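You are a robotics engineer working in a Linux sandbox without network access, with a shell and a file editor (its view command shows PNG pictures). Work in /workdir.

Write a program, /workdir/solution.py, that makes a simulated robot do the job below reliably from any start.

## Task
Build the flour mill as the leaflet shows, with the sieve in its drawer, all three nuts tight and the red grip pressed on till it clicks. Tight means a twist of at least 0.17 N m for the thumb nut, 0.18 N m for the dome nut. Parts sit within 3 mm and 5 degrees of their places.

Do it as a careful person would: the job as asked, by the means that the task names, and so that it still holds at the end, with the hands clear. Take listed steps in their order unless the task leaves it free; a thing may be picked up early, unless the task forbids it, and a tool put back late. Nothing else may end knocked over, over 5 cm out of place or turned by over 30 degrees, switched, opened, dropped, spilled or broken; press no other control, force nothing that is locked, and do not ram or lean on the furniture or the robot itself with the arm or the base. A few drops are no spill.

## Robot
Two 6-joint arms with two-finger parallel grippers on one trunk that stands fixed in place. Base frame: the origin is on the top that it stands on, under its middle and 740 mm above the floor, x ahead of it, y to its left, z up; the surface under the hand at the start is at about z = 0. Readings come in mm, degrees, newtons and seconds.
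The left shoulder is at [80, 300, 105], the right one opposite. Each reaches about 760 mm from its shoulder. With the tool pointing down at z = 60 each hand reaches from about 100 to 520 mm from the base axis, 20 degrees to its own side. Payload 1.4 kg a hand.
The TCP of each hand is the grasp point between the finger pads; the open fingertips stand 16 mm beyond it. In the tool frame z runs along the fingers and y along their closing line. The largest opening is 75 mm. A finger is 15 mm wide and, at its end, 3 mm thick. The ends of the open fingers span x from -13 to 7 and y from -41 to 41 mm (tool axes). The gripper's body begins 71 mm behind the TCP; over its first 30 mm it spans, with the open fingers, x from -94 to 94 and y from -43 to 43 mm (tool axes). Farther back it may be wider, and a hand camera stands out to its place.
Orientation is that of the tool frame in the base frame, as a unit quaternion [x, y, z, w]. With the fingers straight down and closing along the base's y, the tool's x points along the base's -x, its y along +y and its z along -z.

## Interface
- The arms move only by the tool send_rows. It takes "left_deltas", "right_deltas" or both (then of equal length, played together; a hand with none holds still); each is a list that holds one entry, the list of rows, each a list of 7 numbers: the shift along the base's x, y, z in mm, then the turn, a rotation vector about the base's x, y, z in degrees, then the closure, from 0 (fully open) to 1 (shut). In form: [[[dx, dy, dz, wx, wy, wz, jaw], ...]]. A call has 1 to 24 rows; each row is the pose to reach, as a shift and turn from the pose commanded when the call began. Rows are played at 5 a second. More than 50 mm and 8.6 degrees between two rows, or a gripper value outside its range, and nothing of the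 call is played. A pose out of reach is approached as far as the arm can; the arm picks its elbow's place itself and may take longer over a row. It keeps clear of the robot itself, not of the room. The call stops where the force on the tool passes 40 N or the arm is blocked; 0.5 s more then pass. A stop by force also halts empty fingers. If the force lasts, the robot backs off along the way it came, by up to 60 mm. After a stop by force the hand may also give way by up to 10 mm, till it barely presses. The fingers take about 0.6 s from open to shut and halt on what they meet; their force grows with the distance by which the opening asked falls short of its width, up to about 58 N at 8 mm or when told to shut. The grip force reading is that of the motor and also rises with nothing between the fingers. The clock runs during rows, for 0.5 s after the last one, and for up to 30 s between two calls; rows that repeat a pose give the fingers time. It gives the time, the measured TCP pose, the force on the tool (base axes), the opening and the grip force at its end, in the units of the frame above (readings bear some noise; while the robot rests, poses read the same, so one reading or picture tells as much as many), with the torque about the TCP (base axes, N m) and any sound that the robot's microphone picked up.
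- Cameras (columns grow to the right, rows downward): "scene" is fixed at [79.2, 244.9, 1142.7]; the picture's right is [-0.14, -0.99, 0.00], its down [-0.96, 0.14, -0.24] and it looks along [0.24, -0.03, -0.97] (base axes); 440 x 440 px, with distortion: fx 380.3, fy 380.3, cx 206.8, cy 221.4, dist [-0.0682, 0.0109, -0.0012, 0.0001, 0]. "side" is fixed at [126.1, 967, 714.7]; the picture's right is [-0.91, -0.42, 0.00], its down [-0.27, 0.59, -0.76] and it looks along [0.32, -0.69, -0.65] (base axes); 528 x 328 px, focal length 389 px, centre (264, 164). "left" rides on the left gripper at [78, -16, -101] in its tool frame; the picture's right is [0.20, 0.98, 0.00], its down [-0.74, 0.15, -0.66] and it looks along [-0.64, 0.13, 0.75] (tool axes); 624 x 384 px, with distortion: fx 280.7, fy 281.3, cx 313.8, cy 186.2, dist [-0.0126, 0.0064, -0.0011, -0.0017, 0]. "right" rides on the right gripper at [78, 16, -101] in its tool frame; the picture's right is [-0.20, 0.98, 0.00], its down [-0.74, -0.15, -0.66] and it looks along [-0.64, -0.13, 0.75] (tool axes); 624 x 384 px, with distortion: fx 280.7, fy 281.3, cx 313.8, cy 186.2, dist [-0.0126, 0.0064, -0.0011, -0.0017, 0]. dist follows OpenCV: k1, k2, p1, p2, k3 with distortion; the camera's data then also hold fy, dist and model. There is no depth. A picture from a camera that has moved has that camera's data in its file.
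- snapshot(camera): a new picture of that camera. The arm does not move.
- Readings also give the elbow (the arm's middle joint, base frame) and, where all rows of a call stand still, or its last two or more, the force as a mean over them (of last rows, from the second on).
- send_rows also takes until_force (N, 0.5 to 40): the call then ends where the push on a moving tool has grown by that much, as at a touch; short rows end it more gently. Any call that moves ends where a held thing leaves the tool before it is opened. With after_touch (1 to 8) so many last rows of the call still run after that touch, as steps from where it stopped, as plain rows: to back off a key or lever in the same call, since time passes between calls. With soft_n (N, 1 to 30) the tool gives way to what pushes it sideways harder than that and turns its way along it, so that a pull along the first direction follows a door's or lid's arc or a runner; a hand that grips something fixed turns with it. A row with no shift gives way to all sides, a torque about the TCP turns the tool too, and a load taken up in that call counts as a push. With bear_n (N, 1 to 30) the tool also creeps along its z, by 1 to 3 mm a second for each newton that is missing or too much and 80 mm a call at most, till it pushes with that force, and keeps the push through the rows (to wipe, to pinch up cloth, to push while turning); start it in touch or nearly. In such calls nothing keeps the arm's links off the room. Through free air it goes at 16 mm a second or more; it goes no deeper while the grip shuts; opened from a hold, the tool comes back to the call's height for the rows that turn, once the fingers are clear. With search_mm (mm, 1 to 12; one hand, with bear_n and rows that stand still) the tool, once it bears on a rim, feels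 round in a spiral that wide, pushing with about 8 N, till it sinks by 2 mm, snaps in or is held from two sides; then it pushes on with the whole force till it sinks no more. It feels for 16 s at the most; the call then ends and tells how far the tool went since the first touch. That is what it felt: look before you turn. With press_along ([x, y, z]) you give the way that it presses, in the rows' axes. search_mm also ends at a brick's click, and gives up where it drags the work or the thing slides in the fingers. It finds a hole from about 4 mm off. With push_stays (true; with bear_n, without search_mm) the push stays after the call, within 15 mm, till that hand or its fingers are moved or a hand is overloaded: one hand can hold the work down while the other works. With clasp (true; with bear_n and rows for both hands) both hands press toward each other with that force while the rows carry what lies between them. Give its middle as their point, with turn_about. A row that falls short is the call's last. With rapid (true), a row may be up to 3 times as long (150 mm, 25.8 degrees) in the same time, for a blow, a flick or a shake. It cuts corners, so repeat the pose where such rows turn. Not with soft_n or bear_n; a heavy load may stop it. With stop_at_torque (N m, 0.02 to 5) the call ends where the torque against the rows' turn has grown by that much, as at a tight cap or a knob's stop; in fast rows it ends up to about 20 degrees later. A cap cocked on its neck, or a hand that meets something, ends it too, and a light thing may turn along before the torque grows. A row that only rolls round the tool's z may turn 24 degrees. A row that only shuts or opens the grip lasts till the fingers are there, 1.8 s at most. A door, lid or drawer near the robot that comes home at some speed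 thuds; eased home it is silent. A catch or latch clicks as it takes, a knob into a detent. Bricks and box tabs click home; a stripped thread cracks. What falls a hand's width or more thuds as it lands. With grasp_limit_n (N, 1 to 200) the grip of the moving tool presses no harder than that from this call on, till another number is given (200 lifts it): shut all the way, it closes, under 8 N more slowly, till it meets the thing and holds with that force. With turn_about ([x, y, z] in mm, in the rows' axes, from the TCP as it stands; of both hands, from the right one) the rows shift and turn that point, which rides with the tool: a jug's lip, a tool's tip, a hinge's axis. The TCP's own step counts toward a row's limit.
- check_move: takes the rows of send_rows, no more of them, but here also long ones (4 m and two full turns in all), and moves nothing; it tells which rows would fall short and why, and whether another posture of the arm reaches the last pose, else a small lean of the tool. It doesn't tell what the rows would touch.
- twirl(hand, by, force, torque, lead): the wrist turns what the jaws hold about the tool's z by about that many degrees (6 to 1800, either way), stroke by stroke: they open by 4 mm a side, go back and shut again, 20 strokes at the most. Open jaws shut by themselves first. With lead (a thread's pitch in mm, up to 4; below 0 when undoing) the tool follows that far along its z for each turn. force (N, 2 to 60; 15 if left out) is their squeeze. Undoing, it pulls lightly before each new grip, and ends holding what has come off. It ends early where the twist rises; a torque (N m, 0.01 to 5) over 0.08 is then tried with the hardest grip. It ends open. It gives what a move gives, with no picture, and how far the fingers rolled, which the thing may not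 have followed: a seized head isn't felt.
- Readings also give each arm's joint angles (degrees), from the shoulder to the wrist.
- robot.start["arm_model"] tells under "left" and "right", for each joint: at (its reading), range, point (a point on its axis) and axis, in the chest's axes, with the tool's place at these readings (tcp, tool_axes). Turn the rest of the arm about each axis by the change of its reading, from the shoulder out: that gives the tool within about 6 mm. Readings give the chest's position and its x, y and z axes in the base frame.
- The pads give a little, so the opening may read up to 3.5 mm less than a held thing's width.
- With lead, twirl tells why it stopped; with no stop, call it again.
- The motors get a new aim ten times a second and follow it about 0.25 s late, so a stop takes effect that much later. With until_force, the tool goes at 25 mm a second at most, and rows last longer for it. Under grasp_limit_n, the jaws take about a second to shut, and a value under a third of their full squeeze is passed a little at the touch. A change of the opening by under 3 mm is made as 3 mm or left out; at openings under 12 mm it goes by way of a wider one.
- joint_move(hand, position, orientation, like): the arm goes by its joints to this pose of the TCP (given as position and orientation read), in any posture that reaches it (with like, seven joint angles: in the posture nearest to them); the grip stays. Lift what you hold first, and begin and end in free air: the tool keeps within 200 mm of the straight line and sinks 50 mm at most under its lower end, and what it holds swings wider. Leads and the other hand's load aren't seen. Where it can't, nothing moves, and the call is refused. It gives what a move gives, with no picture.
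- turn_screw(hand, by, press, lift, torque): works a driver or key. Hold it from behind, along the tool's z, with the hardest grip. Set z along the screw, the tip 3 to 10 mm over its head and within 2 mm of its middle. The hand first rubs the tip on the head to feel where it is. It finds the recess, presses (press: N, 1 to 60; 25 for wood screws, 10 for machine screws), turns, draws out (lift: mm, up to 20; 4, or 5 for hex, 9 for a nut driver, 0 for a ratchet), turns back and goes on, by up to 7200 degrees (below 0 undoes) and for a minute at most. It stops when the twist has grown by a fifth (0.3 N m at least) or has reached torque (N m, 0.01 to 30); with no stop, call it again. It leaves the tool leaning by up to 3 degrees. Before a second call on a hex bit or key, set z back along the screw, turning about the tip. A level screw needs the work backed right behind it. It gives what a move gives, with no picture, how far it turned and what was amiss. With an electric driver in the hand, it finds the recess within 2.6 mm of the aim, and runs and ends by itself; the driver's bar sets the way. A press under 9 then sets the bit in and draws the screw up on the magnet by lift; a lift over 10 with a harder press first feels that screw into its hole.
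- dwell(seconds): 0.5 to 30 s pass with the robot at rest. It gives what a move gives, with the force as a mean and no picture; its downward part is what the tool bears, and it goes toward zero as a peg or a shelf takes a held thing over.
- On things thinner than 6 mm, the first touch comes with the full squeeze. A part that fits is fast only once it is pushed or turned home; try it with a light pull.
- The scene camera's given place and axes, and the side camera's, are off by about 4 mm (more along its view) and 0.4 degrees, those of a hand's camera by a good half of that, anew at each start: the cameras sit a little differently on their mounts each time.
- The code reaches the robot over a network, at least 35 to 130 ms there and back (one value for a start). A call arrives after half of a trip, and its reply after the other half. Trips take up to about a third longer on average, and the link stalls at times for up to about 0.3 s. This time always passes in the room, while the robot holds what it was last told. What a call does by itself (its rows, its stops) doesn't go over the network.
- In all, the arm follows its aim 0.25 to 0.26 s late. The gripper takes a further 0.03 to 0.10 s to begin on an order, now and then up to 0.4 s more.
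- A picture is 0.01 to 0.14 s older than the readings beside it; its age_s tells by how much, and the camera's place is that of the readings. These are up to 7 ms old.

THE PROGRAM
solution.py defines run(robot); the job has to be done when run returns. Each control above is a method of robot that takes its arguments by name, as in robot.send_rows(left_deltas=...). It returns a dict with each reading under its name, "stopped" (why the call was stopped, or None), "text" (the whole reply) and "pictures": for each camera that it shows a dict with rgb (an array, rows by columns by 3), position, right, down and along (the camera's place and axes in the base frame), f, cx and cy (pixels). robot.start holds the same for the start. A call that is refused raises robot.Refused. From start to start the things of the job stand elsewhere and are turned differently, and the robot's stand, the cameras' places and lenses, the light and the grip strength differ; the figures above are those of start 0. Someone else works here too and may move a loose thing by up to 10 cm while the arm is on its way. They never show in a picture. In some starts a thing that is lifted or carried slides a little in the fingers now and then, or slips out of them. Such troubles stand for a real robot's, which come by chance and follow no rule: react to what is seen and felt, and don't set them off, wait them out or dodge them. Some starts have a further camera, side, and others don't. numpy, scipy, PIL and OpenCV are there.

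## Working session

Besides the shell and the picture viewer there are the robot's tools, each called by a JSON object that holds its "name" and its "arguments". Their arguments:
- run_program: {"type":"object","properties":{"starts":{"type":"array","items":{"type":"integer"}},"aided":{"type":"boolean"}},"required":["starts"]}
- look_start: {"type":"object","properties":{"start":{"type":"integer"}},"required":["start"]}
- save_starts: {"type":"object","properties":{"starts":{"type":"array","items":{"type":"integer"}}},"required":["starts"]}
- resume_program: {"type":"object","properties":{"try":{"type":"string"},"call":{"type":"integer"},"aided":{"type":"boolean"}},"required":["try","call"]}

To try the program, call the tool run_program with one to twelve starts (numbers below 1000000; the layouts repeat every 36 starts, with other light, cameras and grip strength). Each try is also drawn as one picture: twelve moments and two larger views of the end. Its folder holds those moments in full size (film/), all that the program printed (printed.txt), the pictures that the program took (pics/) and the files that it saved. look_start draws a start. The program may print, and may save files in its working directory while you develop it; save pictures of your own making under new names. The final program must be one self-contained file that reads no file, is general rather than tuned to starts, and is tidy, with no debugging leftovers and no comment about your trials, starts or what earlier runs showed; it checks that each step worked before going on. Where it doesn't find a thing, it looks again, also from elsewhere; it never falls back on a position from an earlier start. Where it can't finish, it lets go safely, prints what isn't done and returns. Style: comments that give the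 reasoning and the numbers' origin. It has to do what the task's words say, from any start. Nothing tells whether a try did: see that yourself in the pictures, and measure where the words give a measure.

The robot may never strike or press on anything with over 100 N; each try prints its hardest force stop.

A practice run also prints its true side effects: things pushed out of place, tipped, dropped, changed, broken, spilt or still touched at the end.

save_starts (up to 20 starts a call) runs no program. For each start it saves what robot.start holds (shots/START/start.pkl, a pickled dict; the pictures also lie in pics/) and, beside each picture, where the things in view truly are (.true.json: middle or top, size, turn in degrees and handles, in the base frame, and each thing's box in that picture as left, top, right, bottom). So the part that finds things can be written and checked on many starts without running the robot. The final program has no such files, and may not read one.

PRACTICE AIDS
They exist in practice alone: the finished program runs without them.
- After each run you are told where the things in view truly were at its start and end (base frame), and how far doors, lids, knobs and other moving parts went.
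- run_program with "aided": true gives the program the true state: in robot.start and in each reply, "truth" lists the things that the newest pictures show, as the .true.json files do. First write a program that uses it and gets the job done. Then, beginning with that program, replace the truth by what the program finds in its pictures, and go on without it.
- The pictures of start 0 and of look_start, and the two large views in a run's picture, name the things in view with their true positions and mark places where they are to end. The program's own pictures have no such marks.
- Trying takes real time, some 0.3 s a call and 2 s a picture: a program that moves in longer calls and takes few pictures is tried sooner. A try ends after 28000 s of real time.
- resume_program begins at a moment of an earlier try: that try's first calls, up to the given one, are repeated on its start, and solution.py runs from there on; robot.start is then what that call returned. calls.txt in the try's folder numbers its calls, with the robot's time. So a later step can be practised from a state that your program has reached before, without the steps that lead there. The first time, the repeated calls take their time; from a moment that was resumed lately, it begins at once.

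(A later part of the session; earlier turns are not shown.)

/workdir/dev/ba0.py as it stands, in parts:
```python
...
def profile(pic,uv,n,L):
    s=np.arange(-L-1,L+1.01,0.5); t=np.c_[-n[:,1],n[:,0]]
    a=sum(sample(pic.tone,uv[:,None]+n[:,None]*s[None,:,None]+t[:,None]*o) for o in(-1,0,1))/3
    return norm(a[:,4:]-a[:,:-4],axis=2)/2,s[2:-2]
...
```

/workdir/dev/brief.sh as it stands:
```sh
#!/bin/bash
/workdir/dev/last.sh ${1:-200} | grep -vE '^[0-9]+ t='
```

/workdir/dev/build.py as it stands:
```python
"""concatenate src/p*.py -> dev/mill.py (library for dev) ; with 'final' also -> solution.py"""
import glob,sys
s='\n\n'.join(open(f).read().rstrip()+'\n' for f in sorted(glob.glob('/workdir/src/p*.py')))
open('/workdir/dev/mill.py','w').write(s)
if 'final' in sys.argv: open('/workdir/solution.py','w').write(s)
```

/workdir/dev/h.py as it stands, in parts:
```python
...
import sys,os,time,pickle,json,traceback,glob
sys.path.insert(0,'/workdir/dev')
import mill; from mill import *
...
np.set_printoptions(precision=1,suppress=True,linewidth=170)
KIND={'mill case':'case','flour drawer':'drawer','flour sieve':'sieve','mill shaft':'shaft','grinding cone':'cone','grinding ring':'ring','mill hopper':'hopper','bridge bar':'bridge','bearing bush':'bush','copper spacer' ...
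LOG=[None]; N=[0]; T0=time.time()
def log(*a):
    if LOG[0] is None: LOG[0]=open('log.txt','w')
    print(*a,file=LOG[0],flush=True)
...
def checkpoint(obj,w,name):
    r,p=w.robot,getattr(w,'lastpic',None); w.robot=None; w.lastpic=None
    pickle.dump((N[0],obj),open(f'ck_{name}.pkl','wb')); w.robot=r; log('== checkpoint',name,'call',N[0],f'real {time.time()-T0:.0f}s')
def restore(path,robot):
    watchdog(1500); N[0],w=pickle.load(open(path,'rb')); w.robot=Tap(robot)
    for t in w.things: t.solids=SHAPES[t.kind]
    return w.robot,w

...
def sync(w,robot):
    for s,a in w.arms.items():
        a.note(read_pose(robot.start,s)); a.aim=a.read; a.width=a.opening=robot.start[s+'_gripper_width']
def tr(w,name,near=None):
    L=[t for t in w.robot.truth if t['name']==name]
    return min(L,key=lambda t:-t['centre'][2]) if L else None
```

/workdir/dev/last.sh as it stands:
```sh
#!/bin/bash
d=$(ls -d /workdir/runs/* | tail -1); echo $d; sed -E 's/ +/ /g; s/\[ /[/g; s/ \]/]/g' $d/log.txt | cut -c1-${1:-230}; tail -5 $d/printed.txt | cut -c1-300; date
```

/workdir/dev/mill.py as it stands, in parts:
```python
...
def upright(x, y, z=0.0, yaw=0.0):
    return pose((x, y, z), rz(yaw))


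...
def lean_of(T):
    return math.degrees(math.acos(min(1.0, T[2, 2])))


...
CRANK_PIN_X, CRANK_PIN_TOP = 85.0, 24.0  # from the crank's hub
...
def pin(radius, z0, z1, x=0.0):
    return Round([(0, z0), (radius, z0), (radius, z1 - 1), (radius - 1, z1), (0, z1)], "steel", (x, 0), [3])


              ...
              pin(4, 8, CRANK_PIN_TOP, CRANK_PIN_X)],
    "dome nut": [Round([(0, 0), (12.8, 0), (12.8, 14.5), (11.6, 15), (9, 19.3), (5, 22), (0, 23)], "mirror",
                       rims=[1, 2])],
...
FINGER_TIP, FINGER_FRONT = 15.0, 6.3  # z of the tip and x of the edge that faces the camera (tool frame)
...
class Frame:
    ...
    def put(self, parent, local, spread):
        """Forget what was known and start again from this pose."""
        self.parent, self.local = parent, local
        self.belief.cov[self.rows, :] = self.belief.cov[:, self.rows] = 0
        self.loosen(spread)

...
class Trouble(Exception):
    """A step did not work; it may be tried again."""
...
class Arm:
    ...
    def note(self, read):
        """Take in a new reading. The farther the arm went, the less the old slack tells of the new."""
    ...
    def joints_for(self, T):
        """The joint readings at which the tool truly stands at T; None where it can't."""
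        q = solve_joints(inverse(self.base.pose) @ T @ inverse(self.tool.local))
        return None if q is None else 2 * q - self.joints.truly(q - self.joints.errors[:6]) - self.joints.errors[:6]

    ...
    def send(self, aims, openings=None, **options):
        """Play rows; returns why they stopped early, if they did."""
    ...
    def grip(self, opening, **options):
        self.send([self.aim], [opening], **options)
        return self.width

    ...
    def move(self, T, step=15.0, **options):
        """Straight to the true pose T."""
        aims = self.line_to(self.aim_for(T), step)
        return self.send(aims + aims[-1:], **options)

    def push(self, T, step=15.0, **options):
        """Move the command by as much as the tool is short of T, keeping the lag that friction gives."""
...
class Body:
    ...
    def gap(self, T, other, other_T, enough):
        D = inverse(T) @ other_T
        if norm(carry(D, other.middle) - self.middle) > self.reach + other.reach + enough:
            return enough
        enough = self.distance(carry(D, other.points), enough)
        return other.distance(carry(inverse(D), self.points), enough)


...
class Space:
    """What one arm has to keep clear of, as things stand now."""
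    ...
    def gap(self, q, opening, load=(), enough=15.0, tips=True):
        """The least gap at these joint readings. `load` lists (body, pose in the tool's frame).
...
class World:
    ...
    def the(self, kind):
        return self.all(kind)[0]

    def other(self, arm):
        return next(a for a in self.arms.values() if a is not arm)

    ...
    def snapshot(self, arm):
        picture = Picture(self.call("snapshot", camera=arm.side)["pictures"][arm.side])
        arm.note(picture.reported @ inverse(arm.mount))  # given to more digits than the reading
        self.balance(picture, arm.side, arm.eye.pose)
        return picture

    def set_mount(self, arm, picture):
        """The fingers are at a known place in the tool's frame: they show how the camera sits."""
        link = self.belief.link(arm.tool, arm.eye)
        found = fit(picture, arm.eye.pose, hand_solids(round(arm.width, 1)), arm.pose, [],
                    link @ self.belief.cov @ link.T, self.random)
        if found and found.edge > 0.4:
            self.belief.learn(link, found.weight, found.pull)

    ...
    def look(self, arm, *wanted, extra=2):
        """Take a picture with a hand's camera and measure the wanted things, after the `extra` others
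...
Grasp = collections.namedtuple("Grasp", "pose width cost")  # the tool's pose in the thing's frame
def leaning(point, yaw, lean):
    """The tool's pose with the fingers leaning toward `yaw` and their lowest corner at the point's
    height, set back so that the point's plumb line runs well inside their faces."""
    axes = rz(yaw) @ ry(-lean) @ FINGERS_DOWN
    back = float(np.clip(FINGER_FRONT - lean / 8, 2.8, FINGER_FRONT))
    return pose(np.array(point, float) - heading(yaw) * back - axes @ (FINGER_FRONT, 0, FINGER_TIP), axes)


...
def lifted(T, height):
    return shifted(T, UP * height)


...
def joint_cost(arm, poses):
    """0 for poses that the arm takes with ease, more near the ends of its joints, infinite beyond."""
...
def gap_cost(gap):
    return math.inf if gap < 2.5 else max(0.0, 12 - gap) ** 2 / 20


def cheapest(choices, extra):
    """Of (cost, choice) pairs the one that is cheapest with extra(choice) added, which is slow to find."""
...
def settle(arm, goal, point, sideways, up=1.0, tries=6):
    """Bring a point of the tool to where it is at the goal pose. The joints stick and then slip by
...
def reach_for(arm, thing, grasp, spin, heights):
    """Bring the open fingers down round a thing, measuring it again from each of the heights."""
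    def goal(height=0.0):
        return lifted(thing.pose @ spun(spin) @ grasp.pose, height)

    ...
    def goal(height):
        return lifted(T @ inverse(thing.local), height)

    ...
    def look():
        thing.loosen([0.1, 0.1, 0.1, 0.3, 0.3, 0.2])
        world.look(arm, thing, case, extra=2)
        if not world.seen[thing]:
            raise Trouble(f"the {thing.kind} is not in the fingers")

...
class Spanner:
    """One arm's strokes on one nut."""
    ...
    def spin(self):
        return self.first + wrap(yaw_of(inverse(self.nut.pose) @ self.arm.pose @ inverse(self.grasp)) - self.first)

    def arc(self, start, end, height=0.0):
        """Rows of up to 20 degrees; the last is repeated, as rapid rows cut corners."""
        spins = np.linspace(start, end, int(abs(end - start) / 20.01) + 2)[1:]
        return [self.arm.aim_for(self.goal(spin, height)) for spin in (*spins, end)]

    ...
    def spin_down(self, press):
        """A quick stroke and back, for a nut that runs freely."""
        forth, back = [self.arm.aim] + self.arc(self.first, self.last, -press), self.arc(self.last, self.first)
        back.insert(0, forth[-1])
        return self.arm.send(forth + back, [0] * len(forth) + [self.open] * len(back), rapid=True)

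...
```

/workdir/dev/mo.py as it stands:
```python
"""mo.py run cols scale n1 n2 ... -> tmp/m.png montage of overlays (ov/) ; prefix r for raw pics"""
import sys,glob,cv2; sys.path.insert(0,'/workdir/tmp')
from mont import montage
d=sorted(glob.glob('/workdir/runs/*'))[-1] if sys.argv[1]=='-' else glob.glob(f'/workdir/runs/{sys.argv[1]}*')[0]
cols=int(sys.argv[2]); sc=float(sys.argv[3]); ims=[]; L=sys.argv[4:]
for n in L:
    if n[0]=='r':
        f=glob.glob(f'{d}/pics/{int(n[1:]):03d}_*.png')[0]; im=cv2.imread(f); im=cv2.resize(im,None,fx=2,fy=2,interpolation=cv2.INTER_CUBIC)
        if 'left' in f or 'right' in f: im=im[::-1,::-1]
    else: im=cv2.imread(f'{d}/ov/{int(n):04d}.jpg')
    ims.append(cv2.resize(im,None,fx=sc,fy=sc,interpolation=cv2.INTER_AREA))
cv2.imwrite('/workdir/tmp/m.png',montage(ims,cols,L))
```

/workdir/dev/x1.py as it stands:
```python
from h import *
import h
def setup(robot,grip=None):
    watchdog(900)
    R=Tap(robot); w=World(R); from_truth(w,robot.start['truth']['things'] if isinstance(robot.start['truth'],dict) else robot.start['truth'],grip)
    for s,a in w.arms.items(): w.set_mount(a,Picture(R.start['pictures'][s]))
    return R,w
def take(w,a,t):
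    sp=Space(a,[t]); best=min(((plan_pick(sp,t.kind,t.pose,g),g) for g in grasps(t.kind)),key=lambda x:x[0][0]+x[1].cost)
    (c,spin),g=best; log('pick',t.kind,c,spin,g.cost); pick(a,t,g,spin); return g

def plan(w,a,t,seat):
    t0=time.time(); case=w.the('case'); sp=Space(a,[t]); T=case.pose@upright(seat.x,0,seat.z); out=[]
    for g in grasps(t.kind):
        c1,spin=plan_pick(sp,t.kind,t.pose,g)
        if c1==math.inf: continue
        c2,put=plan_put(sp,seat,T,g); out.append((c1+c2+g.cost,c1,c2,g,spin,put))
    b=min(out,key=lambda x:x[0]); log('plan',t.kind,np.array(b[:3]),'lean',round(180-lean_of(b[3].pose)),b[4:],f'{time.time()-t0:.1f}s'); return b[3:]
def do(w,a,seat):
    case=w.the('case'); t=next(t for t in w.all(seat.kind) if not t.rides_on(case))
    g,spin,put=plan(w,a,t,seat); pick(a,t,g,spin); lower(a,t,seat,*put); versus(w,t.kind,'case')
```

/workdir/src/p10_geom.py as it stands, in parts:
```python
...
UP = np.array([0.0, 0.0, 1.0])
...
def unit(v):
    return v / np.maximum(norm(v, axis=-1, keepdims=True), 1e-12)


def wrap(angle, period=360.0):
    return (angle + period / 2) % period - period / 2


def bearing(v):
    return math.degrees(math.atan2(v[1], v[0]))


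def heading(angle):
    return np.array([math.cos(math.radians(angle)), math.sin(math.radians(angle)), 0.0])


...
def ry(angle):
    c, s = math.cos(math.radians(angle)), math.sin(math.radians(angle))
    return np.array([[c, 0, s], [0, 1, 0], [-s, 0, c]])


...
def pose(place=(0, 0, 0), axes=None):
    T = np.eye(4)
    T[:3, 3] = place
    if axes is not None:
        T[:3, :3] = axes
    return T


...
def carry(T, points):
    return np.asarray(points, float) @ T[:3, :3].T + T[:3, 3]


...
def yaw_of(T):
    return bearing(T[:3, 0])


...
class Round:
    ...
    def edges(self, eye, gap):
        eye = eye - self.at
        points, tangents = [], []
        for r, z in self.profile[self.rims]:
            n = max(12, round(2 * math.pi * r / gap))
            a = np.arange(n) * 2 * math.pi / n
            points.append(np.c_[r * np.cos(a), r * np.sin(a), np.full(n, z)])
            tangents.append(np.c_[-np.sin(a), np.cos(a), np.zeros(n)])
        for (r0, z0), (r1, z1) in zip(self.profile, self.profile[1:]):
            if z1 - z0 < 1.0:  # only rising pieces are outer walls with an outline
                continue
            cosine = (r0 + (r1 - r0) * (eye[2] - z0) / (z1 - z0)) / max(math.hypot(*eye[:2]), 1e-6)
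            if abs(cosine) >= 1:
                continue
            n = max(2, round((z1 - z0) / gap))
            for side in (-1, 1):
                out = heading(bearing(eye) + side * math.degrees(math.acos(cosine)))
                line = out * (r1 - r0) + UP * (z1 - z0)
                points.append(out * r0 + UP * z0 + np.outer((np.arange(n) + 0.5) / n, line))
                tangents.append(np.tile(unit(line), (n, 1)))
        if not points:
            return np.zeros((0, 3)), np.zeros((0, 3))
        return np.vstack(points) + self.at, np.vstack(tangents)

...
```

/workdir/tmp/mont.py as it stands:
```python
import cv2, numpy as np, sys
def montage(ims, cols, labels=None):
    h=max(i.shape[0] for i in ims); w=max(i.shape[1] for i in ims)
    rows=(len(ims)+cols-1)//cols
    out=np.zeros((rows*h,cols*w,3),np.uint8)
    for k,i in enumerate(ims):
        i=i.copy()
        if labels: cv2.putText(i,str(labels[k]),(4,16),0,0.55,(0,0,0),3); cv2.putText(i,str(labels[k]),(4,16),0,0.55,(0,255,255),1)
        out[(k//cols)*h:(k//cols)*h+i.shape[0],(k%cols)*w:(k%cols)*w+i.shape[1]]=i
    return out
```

```bash
cd /workdir; python - <<'EOF'
import cv2,glob,sys
sys.path.insert(0,'tmp')
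from mont import montage
d='runs/026_start0'
ims=[];L=[]
for n in (685,689,696,701,707,727):
    im=cv2.imread(f'{d}/ov/{n:04d}.jpg'); h,w=im.shape[:2]
    cy=560 if n==685 else 470
    ims.append(cv2.resize(im[cy-150:cy+200,w//2-200:w//2+200],None,fx=1.3,fy=1.3,interpolation=cv2.INTER_CUBIC)); L.append(str(n))
cv2.imwrite('tmp/m.png',montage(ims,3,L))
EOF
dev/last.sh 260 | sed -n '/^699 look/,/^717 look/p' | grep ' t='
```

```text
700 t=1092.9 r0.8 l 3 d [2.8 -0.5 -9.3 -0.2 -0.6 3.] j1.00 got [2.5 0.7 -10.5] [-0. -0.2 2.9] z 228.2 w 24.9 57.4 F [0.8 -0.5 1.] M [-0.01, -0.01, -0.03] 
702 t=1094.4 r0.6 l 2 d [0.8 -2.2 -1.4 -0. 0. -0.] j1.00 got [0.2 -2.9 -0.9] [0. -0.1 -0.1] z 227.3 w 24.9 57.6 F [0.6 -0.2 0.5] M [-0.02, 0.01, -0.03] 
703 t=1095.5 r0.5 l 2 d [0.8 0.8 -0.6 0. -0. -0.] j1.00 got [0.9 0.9 -0.6] [-0.1 -0.1 0.1] z 226.7 w 24.9 57.5 F [0.8 -0.7 0.7] M [-0.04, 0.04, -0.04] 
704 t=1097.5 r2.3 l 7 d [0. 0. -10. 0. 0. 0.] j1.00 got [0.5 0.2 -3.3] [-0.1 -1. 0.] z 223.4 w 24.9 58.0 F [-0.4 -0.5 4.1] M [0.04, 0.14, 0.02] 
705 t=1114.7 r23.0 l 2 d [0. 0. 0. 0. 0. 0.] j1.00 {'bear_n': 5, 'search_mm': 4, 'press_along': [0, 0, -1]} got [-1.4 2.4 -2.1] [-2. -6.2 -1.4] z 221.3 w 24.9 58.1 F [-2.4 -0.3 7.1] M [0.01, 0.13, -0.05] ['the left tool went since the first touch: [0.0, 1.8, -
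706 t=1116.0 r1.7 l 3 d [0.9 -2.1 7.8 1.8 7.1 1.6] j1.00 got [2.4 -0.7 -0.3] [2.2 7.4 1.8] z 221.0 w 24.9 58.1 F [-2.4 0.1 2.3] M [-0.01, -0.05, -0.11] 
708 t=1117.6 r2.1 l 2 d [-2. -0.8 4.3 -0. 0. -0.] j1.00 got [-2.4 -0.4 -0.3] [0.1 0.6 0.3] z 220.7 w 24.8 57.9 F [-1.1 -0.2 1.8] M [-0.08, -0.04, -0.03] 
709 t=1118.7 r1.3 l 2 d [0.5 0.2 4.2 -0.3 -1.3 -0.3] j1.00 got [-0.1 -0.3 0.3] [0.1 -0.1 0.] z 221.0 w 24.8 58.3 F [-0.6 -0.6 1.7] M [-0.13, -0.1, -0.02] 
710 t=1119.7 r1.4 l 2 d [0.6 0.5 3.9 -0.4 -1.2 -0.4] j1.00 got [-0.8 1.4 0.3] [-0.3 -0.4 -0.3] z 221.3 w 24.8 58.1 F [1.8 -2.2 3.3] M [-0.06, -0.01, 0.11] 
711 t=1120.8 r1.2 l 2 d [1.2 -0.7 2.5 -0. 0. -0.] j1.00 got [0.5 -0.2 -0.1] [0. 0.3 0.1] z 221.2 w 24.8 57.9 F [0.4 -0.5 0.6] M [-0.06, -0.12, 0.01] 
712 t=1121.8 r1.3 l 2 d [1. -0.8 3.8 -0.1 -1.1 -0.1] j1.00 got [-0.1 -0.4 0.5] [0.1 0.2 -0.1] z 221.7 w 24.8 58.5 F [1.7 -1.1 -0.5] M [-0.06, -0.13, -0.01] 
713 t=1122.8 r1.2 l 2 d [1.1 -0.4 3.3 -0.2 -1.3 -0.] j1.00 got [-0.5 0.4 0.2] [-0.2 -0.3 -0.] z 221.9 w 24.8 58.2 F [1.7 -1.3 -0.6] M [-0.03, -0.04, -0.01] 
714 t=1124.9 r2.4 l 7 d [0. 0. -10. 0. 0. 0.] j1.00 got [-0.4 -0.7 -0.5] [-0.2 -1.4 0.] z 221.4 w 24.8 57.9 F [1.1 0.7 5.1] M [0.01, 0.19, 0.01] 
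715 t=1142.1 r24.3 l 2 d [0. 0. 0. 0. 0. 0.] j1.00 {'bear_n': 5, 'search_mm': 4, 'press_along': [0, 0, -1]} got [-2.1 0.9 -1.3] [-2. -8.2 -1.1] z 220.1 w 24.6 57.7 F [1.5 -1.2 6.8] M [-0.14, 0.06, -0.03] ['the left tool went since the first touch: [-0.5, -0.7,
716 t=1143.5 r2.2 l 4 d [4.3 -1.2 8. 2.1 8.6 1.1] j1.00 got [4.6 -1.9 -0.8] [1.9 9. 1.1] z 219.3 w 24.4 57.6 F [-1.2 -0.1 4.] M [-0.15, -0.17, -0.1] 
```

View /workdir/tmp/m.png

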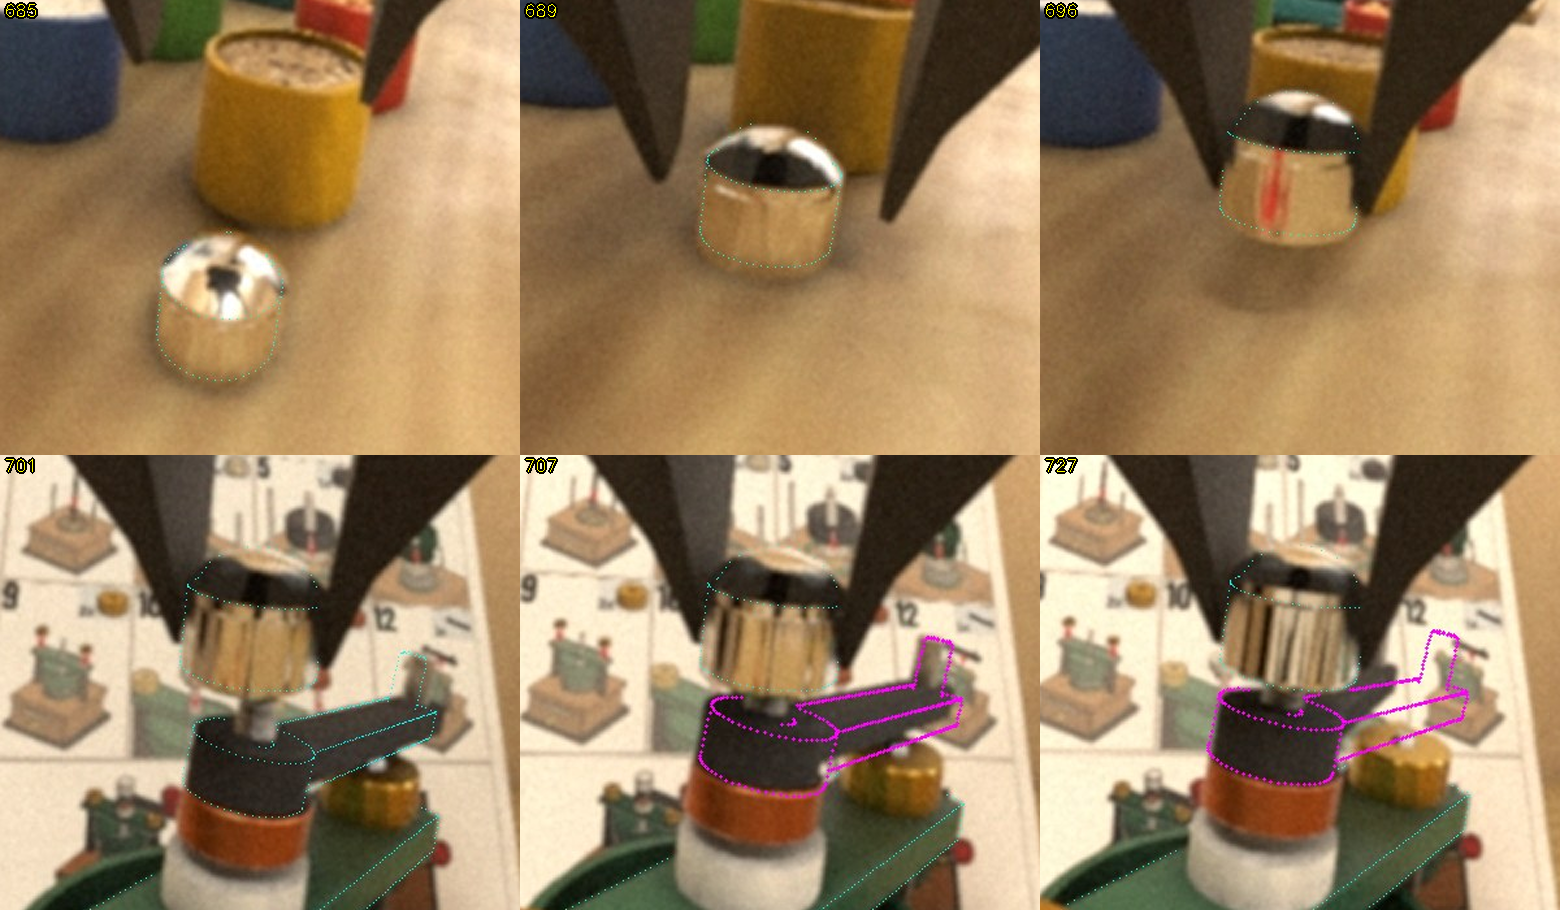

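```bash
cd /workdir; cat > solution.py <<'EOF'
import sys; sys.path.insert(0,'/workdir/dev')
from x1 import *
def run(robot):
    R,w=restore('/workdir/runs/026_start0/ck_held.pkl',robot); a=w.builder=w.arms['left']; case=w.the('case'); sync(w,robot); a.opening=0
    def show(tag):
        log('   T',tag,[(t['name'][-5:],t['centre'],t['yaw'],t['tilt']) for t in R.truth if t['name'] in('dome nut','crank','mill shaft','copper spacer')],np.round(a.torque,2).tolist())
    t=w.the('dome nut'); cr=w.the('crank'); R.snapshot(camera='left'); show('start')
    a.aim=lifted(a.read,-7)
    a.grip(37); show('open'); a.held=None
    t.put(case,upright(0,0,tr(w,'dome nut')['centre'][2]-11.5),[0,0,.5,0,0,0])
    S=Spanner(a,t); log(S.first,S.last,180-lean_of(S.grasp)); at=S.spin()
    L=S.arc(at,S.first); a.send(L,[S.open]*len(L),rapid=True); show('back')
    for n in range(8):
        R.snapshot(camera='left'); t.local=upright(0,0,tr(w,'dome nut')['centre'][2]-11.5)
        settle(a,S.goal(S.first),(FINGER_FRONT,0,FINGER_TIP),2,1.5,2); S.spin_down(6 if n<4 else 0); show(n)
    R.snapshot(camera='left'); checkpoint(w,w,'eight')
EOF
```

```text
(no output)
```

{"name": "resume_program", "arguments": {"try": "026_start0", "call": 704, "aided": true}}

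```text
start 0: the program ran to its end; ended at 1145 s after 28 calls; force stops 0; side effects: none; picture: runs/027_start0/film.png
truly, at the start (base frame, mm): mill case middle [398.0, 226.0, 85.0], turned -91.0 degrees; flour drawer middle [185.0, 432.0, 24.0], turned 13.0 degrees; flour sieve middle [353.0, 386.0, 10.0], turned 175.0 degrees; mill shaft middle [480.0, 94.0, 72.0], turned -89.0 degrees; grinding cone middle [227.0, 244.0, 13.0], turned 120.0 degrees; grinding ring middle [264.0, 83.0, 14.0], turned 20.0 degrees; mill hopper middle [476.0, -16.0, 23.0], turned -91.0 degrees; pillar middle [368.0, 91.0, 41.0], turned -89.0 degrees; pillar middle [424.0, 93.0, 41.0], turned -89.0 degrees; bridge bar middle [390.0, 584.0, 5.0], turned 3.0 degrees; bearing bush middle [154.0, 114.0, 9.0], turned 124.0 degrees; copper spacer middle [450.0, -101.0, 5.0], turned -49.0 degrees; crank middle [607.0, 546.0, 12.0], turned 104.0 degrees; thumb nut middle [309.0, 2.0, 6.0], turned -82.0 degrees; thumb nut middle [372.0, -57.0, 6.0], turned -23.0 degrees; dome nut middle [208.0, -104.0, 12.0], turned -16.0 degrees
truly, at the end (base frame, mm): mill case middle [377.0, 239.0, 85.0], turned -52.0 degrees; flour drawer middle [185.0, 432.0, 24.0], turned 13.0 degrees; flour sieve middle [345.0, 395.0, 10.0], turned 172.0 degrees; mill shaft middle [378.0, 238.0, 133.0], turned -23.0 degrees; grinding cone middle [377.0, 238.0, 100.0], turned 155.0 degrees; grinding ring middle [377.0, 238.0, 88.0], turned 115.0 degrees; mill hopper middle [377.0, 239.0, 117.0], turned -81.0 degrees; pillar middle [411.0, 195.0, 110.0], turned -79.0 degrees; pillar middle [342.0, 283.0, 110.0], turned -84.0 degrees; bridge bar middle [377.0, 239.0, 151.0], turned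 -52.0 degrees; bearing bush middle [378.0, 238.0, 156.0], turned -127.0 degrees; copper spacer middle [378.0, 238.0, 173.0], turned 30.0 degrees; crank middle [418.0, 222.0, 184.0], turned -22.0 degrees; thumb nut middle [411.0, 195.0, 162.0], turned -55.0 degrees; thumb nut middle [342.0, 283.0, 162.0], turned 13.0 degrees; dome nut middle [379.0, 238.0, 207.0], turned 158.0 degrees
```

```bash
cd /workdir; dev/brief.sh 290
```

```text
/workdir/runs/027_start0
 T start [('shaft', [377.0, 238.0, 133.0], -65.0, 1), ('pacer', [378.0, 238.0, 173.0], -6.0, 7), ('crank', [406.0, 206.0, 184.0], -49.0, 7), ('e nut', [377.0, 238.0, 210.0], 37.0, 7)] [-0.03, -0.01, 0.0]
 T open [('shaft', [377.0, 238.0, 133.0], -65.0, 1), ('pacer', [378.0, 238.0, 173.0], -6.0, 7), ('crank', [406.0, 206.0, 184.0], -49.0, 7), ('e nut', [378.0, 238.0, 208.0], 37.0, 1)] [-0.02, 0.04, -0.02]
101 -19 40.0
 T back [('shaft', [377.0, 238.0, 133.0], -65.0, 1), ('pacer', [378.0, 238.0, 173.0], -6.0, 7), ('crank', [406.0, 206.0, 184.0], -49.0, 7), ('e nut', [378.0, 238.0, 208.0], 37.0, 1)] [-0.02, 0.0, -0.03]
 T 0 [('shaft', [376.0, 238.0, 133.0], -108.0, 1), ('pacer', [376.0, 238.0, 173.0], -48.0, 7), ('crank', [376.0, 195.0, 184.0], -91.0, 7), ('e nut', [376.0, 237.0, 208.0], -82.0, 1)] [-0.05, 0.03, -0.03]
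 T 1 [('shaft', [376.0, 238.0, 133.0], -144.0, 1), ('pacer', [376.0, 237.0, 173.0], -85.0, 7), ('crank', [350.0, 204.0, 184.0], -129.0, 7), ('e nut', [376.0, 237.0, 207.0], 157.0, 1)] [-0.02, -0.03, 0.01]
 T 2 [('shaft', [376.0, 239.0, 133.0], 116.0, 1), ('pacer', [376.0, 240.0, 173.0], 175.0, 7), ('crank', [348.0, 272.0, 185.0], 131.0, 7), ('e nut', [376.0, 240.0, 207.0], 38.0, 1)] [-0.02, 0.0, 0.03]
 T 3 [('shaft', [377.0, 239.0, 133.0], 78.0, 0), ('pacer', [376.0, 240.0, 173.0], 136.0, 6), ('crank', [375.0, 282.0, 185.0], 93.0, 7), ('e nut', [377.0, 240.0, 207.0], -83.0, 0)] [0.03, -0.03, -0.06]
 T 4 [('shaft', [378.0, 238.0, 133.0], -39.0, 1), ('pacer', [379.0, 238.0, 173.0], 16.0, 7), ('crank', [414.0, 215.0, 184.0], -34.0, 8), ('e nut', [379.0, 238.0, 207.0], 157.0, 1)] [0.0, 0.02, -0.05]
 T 5 [('shaft', [376.0, 239.0, 133.0], -156.0, 1), ('pacer', [376.0, 238.0, 173.0], -100.0, 7), ('crank', [338.0, 218.0, 184.0], -151.0, 8), ('e nut', [375.0, 238.0, 207.0], 37.0, 1)] [-0.01, -0.02, -0.01]
 T 6 [('shaft', [377.0, 239.0, 133.0], 93.0, 0), ('pacer', [377.0, 240.0, 173.0], 148.0, 7), ('crank', [372.0, 282.0, 184.0], 96.0, 8), ('e nut', [377.0, 240.0, 207.0], -82.0, 0)] [-0.01, 0.03, -0.03]
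 T 7 [('shaft', [378.0, 238.0, 133.0], -23.0, 1), ('pacer', [378.0, 238.0, 173.0], 30.0, 8), ('crank', [418.0, 222.0, 184.0], -22.0, 9), ('e nut', [379.0, 238.0, 207.0], 158.0, 1)] [-0.02, -0.01, -0.07]
== checkpoint eight call 725 real 57s
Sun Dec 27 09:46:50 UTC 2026
```

```bash
cd /workdir
cat > src/p87_crank.py <<'EOF'
# ----------------------------------------------------------------------------
# The crank. The shaft turns along with the dome nut, so the other hand holds
# the crank's pin meanwhile.
# ----------------------------------------------------------------------------


def steadying(world, T):
    """(cost, grasp) choices for the helping hand on the pin of a crank at T, judged by the joints and
    by how far round the shaft the hand stays from the building arm."""
    helper = world.other(world.builder)
    for lean, yaw in itertools.product(range(35, 80, 10), range(0, 360, 15)):
        point = np.array([CRANK_PIN_X, 0, 11]) + heading(yaw) * lean / 12  # a flat hand takes it deeper
        grasp = Grasp(leaning(point, yaw, lean), 8.0, 0)
        cost, _ = joint_cost(helper, [lifted(T @ grasp.pose, h) for h in (0, 45)])
        palm = carry(T @ grasp.pose, (0, 0, -130)) - T[:3, 3]
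        apart = abs(wrap(bearing(palm) - bearing(world.builder.origin[:3, 3] - T[:3, 3])))
        if cost < math.inf:
            yield cost + max(0, 125 - apart) / 8 + lean / 40, grasp


def steady_crank(world):
    helper, crank = world.other(world.builder), world.the("crank")
    space = Space(helper, [crank])

    def extra(grasp):
        return gap_cost(min(space.gap(helper.joints_for(lifted(crank.pose @ grasp.pose, h)), 24) for h in (0, 20, 45)))

    cost, grasp = cheapest(steadying(world, crank.pose), extra)
    if grasp is None:
        raise Trouble("the other hand can't get at the crank")
    world.note("steady", cost, round(180 - lean_of(grasp.pose)), round(yaw_of(crank.pose @ grasp.pose)))
    reach_for(helper, crank, grasp, 0, (45, 20, 8))
    if not 4 < helper.grip(0) < 11:
        raise Trouble("the fingers missed the crank's pin")
EOF
python - <<'EOF'
s=open('/workdir/src/p10_geom.py').read()
old=s[s.index("        for (r0, z0), (r1, z1) in zip(self.profile, self.profile[1:]):\n            if z1 - z0 < 1.0"):s.index("        if not points:")]
new='''        before = None
        for i, ((r0, z0), (r1, z1)) in enumerate(zip(self.profile, self.profile[1:])):
            if z1 <= z0:  # only rising pieces are outer walls with an outline
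                before = None
                continue
            cosine = (r0 + (r1 - r0) * (eye[2] - z0) / (z1 - z0)) / max(math.hypot(*eye[:2]), 1e-6)
            angle = math.degrees(math.acos(min(1.0, max(-1.0, cosine))))
            for side in (-1, 1):
                if abs(cosine) < 1 and z1 - z0 >= 1:
                    n = max(2 if r0 == r1 else 1, round((z1 - z0) / gap))
                    out = heading(bearing(eye) + side * angle)
                    line = out * (r1 - r0) + UP * (z1 - z0)
                    points.append(out * r0 + UP * z0 + np.outer((np.arange(n) + 0.5) / n, line))
                    tangents.append(np.tile(unit(line), (n, 1)))
                # Where the wall bends inward, the outline runs on along the bend.
                n = 0 if before is None or i in self.rims else round(math.radians(angle - before) * r0 / gap)
                for k in range(n):
                    out = heading(bearing(eye) + side * (before + (angle - before) * (k + 0.5) / n))
                    points.append([out * r0 + UP * z0])
                    tangents.append([(-out[1], out[0], 0)])
            before = angle
'''
s=s.replace(old,new)
open('/workdir/src/p10_geom.py','w').write(s)
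EOF
python dev/build.py
cat > solution.py <<'EOF'
import sys; sys.path.insert(0,'/workdir/dev')
from x1 import *
def run(robot):
    R,w=restore('/workdir/runs/027_start0/ck_eight.pkl',robot); a=w.builder=w.arms['left']; b=w.arms['right']; case=w.the('case')
    def show(tag):
        log('   T',tag,[(t['name'][-5:],t['centre'],t['yaw'],t['tilt']) for t in R.truth if t['name'] in('dome nut','crank','mill shaft','copper spacer')],np.round(a.torque,2).tolist(),b.force)
    t=w.the('dome nut'); cr=w.the('crank'); cr.put(case,upright(0,0,178,30)@pose((0,0,0),ry(8)),[.5,.5,.5,2,2,3])
    S=Spanner(a,t); L=S.arc(S.first,30); a.send(L,[S.open]*len(L),rapid=True); w.look(a,cr,t)
    w.set_mount(b,w.snapshot(b))
    steady_crank(w); show('held'); checkpoint(w,w,'steady')
    S=Spanner(a,t); log(S.first,S.last,180-lean_of(S.grasp)); a.grip(S.open); a.move(S.goal(30))
    L=S.arc(30,S.first); a.send(L,[S.open]*len(L),rapid=True); show('back')
    for n in range(6):
        R.snapshot(camera='left'); t.local=upright(0,0,tr(w,'dome nut')['centre'][2]-11.5)
        settle(a,S.goal(S.first),(FINGER_FRONT,0,FINGER_TIP),2,1.5,2); S.spin_down(0); show(n)
    R.snapshot(camera='left'); checkpoint(w,w,'six')
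EOF
```

```text
(no output)
```

{"name": "resume_program", "arguments": {"try": "027_start0", "call": 725, "aided": true}}

```text
start 0: the program crashed; ended at 1144 s after 6 calls; force stops 0; side effects: none; picture: runs/028_start0/film.png
truly, at the start (base frame, mm): mill case middle [398.0, 226.0, 85.0], turned -91.0 degrees; flour drawer middle [185.0, 432.0, 24.0], turned 13.0 degrees; flour sieve middle [353.0, 386.0, 10.0], turned 175.0 degrees; mill shaft middle [480.0, 94.0, 72.0], turned -89.0 degrees; grinding cone middle [227.0, 244.0, 13.0], turned 120.0 degrees; grinding ring middle [264.0, 83.0, 14.0], turned 20.0 degrees; mill hopper middle [476.0, -16.0, 23.0], turned -91.0 degrees; pillar middle [368.0, 91.0, 41.0], turned -89.0 degrees; pillar middle [424.0, 93.0, 41.0], turned -89.0 degrees; bridge bar middle [390.0, 584.0, 5.0], turned 3.0 degrees; bearing bush middle [154.0, 114.0, 9.0], turned 124.0 degrees; copper spacer middle [450.0, -101.0, 5.0], turned -49.0 degrees; crank middle [607.0, 546.0, 12.0], turned 104.0 degrees; thumb nut middle [309.0, 2.0, 6.0], turned -82.0 degrees; thumb nut middle [372.0, -57.0, 6.0], turned -23.0 degrees; dome nut middle [208.0, -104.0, 12.0], turned -16.0 degrees
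truly, at the end (base frame, mm): mill case middle [377.0, 239.0, 85.0], turned -52.0 degrees; flour drawer middle [185.0, 432.0, 24.0], turned 13.0 degrees; flour sieve middle [345.0, 395.0, 10.0], turned 172.0 degrees; mill shaft middle [376.0, 239.0, 133.0], turned -156.0 degrees; grinding cone middle [376.0, 239.0, 100.0], turned 22.0 degrees; grinding ring middle [377.0, 239.0, 88.0], turned 115.0 degrees; mill hopper middle [377.0, 239.0, 117.0], turned -81.0 degrees; pillar middle [342.0, 283.0, 110.0], turned -84.0 degrees; bridge bar middle [377.0, 239.0, 151.0], turned -52.0 degrees; bearing bush middle [376.0, 239.0, 156.0], turned -132.0 degrees; copper spacer middle [376.0, 238.0, 173.0], turned -100.0 degrees; crank middle [338.0, 218.0, 184.0], turned -151.0 degrees; thumb nut middle [411.0, 195.0, 162.0], turned -55.0 degrees; thumb nut middle [342.0, 283.0, 162.0], turned 13.0 degrees; dome nut middle [375.0, 238.0, 207.0], turned 37.0 degrees; crank grip middle [213.0, 3.0, 19.0], turned -154.0 degrees
Traceback (most recent call last):
  File "solution.py", line 10, in run
    steady_crank(w); show('held'); checkpoint(w,w,'steady')
    ~~~~~~~~~~~~^^^
  File "/workdir/dev/mill.py", line 1791, in steady_crank
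    reach_for(helper, crank, grasp, 0, (45, 20, 8))
    ~~~~~~~~~^^^^^^^^^^^^^^^^^^^^^^^^^^^^^^^^^^^^^^
  File "/workdir/dev/mill.py", line 1357, in reach_for
    raise Trouble(f"the {thing.kind} is not where it was")
mill.Trouble: the crank is not where it was
```

```bash
cd /workdir; dev/brief.sh 290; tail -3 runs/028*/calls.txt; head -5 runs/028*/calls.txt
```

```text
/workdir/runs/028_start0
727 look 1.1s bridge n178 e0.50 f0.60 s1 d0.6 | crank n99 e0.50 f0.52 s7 d0.6 | dome nut n119 e0.48 f-1.00 s12 d1.0
 * steady 2.6009079604781684 65 -108
731 look 1.0s crank BAD n77 e0.18 f-0.16 s18 d85.4 | dome nut n45 e0.44 f-1.00 s12 d70.5
    reach_for(helper, crank, grasp, 0, (45, 20, 8))
    ~~~~~~~~~^^^^^^^^^^^^^^^^^^^^^^^^^^^^^^^^^^^^^^
  File "/workdir/dev/mill.py", line 1357, in reach_for
    raise Trouble(f"the {thing.kind} is not where it was")
mill.Trouble: the crank is not where it was
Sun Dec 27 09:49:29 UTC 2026
729 1137.9 s send_rows
730 1143.4 s send_rows
731 1143.6 s snapshot
1 0.3 s check_move
2 0.5 s snapshot
3 2.9 s send_rows
4 4.8 s send_rows
5 4.9 s snapshot
```

```bash
cd /workdir; tail -2 runs/027*/calls.txt; sed -i "s/R,w=restore('\/workdir\/runs\/027_start0\/ck_eight.pkl',robot);/R,w=restore('\/workdir\/runs\/027_start0\/ck_eight.pkl',robot); N[0]=732;/" solution.py; grep -c 732 solution.py
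```

```text
731 1144.7 s send_rows
732 1144.8 s snapshot
1
```

{"name": "resume_program", "arguments": {"try": "027_start0", "call": 732, "aided": true}}

```text
start 0: the program crashed; ended at 1157 s after 8 calls; force stops 0; side effects: none; picture: runs/029_start0/film.png
truly, at the start (base frame, mm): mill case middle [398.0, 226.0, 85.0], turned -91.0 degrees; flour drawer middle [185.0, 432.0, 24.0], turned 13.0 degrees; flour sieve middle [353.0, 386.0, 10.0], turned 175.0 degrees; mill shaft middle [480.0, 94.0, 72.0], turned -89.0 degrees; grinding cone middle [227.0, 244.0, 13.0], turned 120.0 degrees; grinding ring middle [264.0, 83.0, 14.0], turned 20.0 degrees; mill hopper middle [476.0, -16.0, 23.0], turned -91.0 degrees; pillar middle [368.0, 91.0, 41.0], turned -89.0 degrees; pillar middle [424.0, 93.0, 41.0], turned -89.0 degrees; bridge bar middle [390.0, 584.0, 5.0], turned 3.0 degrees; bearing bush middle [154.0, 114.0, 9.0], turned 124.0 degrees; copper spacer middle [450.0, -101.0, 5.0], turned -49.0 degrees; crank middle [607.0, 546.0, 12.0], turned 104.0 degrees; thumb nut middle [309.0, 2.0, 6.0], turned -82.0 degrees; thumb nut middle [372.0, -57.0, 6.0], turned -23.0 degrees; dome nut middle [208.0, -104.0, 12.0], turned -16.0 degrees
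truly, at the end (base frame, mm): mill case middle [377.0, 239.0, 85.0], turned -52.0 degrees; flour drawer middle [185.0, 432.0, 24.0], turned 13.0 degrees; flour sieve middle [345.0, 395.0, 10.0], turned 172.0 degrees; mill shaft middle [378.0, 238.0, 133.0], turned -23.0 degrees; grinding cone middle [377.0, 238.0, 100.0], turned 155.0 degrees; grinding ring middle [377.0, 238.0, 88.0], turned 115.0 degrees; mill hopper middle [377.0, 239.0, 117.0], turned -81.0 degrees; pillar middle [411.0, 195.0, 110.0], turned -79.0 degrees; pillar middle [342.0, 283.0, 110.0], turned -84.0 degrees; bridge bar middle [377.0, 239.0, 151.0], turned -52.0 degrees; bearing bush middle [378.0, 238.0, 156.0], turned -127.0 degrees; copper spacer middle [378.0, 238.0, 173.0], turned 30.0 degrees; crank middle [418.0, 222.0, 184.0], turned -22.0 degrees; thumb nut middle [411.0, 195.0, 162.0], turned -55.0 degrees; thumb nut middle [342.0, 283.0, 162.0], turned 13.0 degrees; dome nut middle [379.0, 238.0, 207.0], turned 158.0 degrees
Traceback (most recent call last):
  File "solution.py", line 10, in run
    steady_crank(w); show('held'); checkpoint(w,w,'steady')
    ~~~~~~~~~~~~^^^
  File "/workdir/dev/mill.py", line 1791, in steady_crank
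    reach_for(helper, crank, grasp, 0, (45, 20, 8))
    ~~~~~~~~~^^^^^^^^^^^^^^^^^^^^^^^^^^^^^^^^^^^^^^
  File "/workdir/dev/mill.py", line 1357, in reach_for
    raise Trouble(f"the {thing.kind} is not where it was")
mill.Trouble: the crank is not where it was
```

```bash
cd /workdir; dev/brief.sh 290
```

```text
/workdir/runs/029_start0
734 look 0.8s bridge n185 e0.59 f0.71 s3 d0.8 | crank n95 e0.56 f0.51 s7 d1.3 | dome nut BAD n120 e0.35 f-1.00 s4 d1.2
 * steady 2.5639803956606633 65 -117
738 look 0.8s crank n149 e0.61 f0.51 s6 d9.2 | dome nut n46 e0.67 f-1.00 s4 d1.3
740 look 1.0s crank BAD n314 e0.37 f0.58 s2 d1.2 | thumb nut n114 e0.73 f0.79 s11 d3.6
    reach_for(helper, crank, grasp, 0, (45, 20, 8))
    ~~~~~~~~~^^^^^^^^^^^^^^^^^^^^^^^^^^^^^^^^^^^^^^
  File "/workdir/dev/mill.py", line 1357, in reach_for
    raise Trouble(f"the {thing.kind} is not where it was")
mill.Trouble: the crank is not where it was
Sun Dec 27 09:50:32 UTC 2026
```

```bash
cd /workdir; python dev/mo.py - 2 0.75 734 738 740
```

```text
(no output)
```

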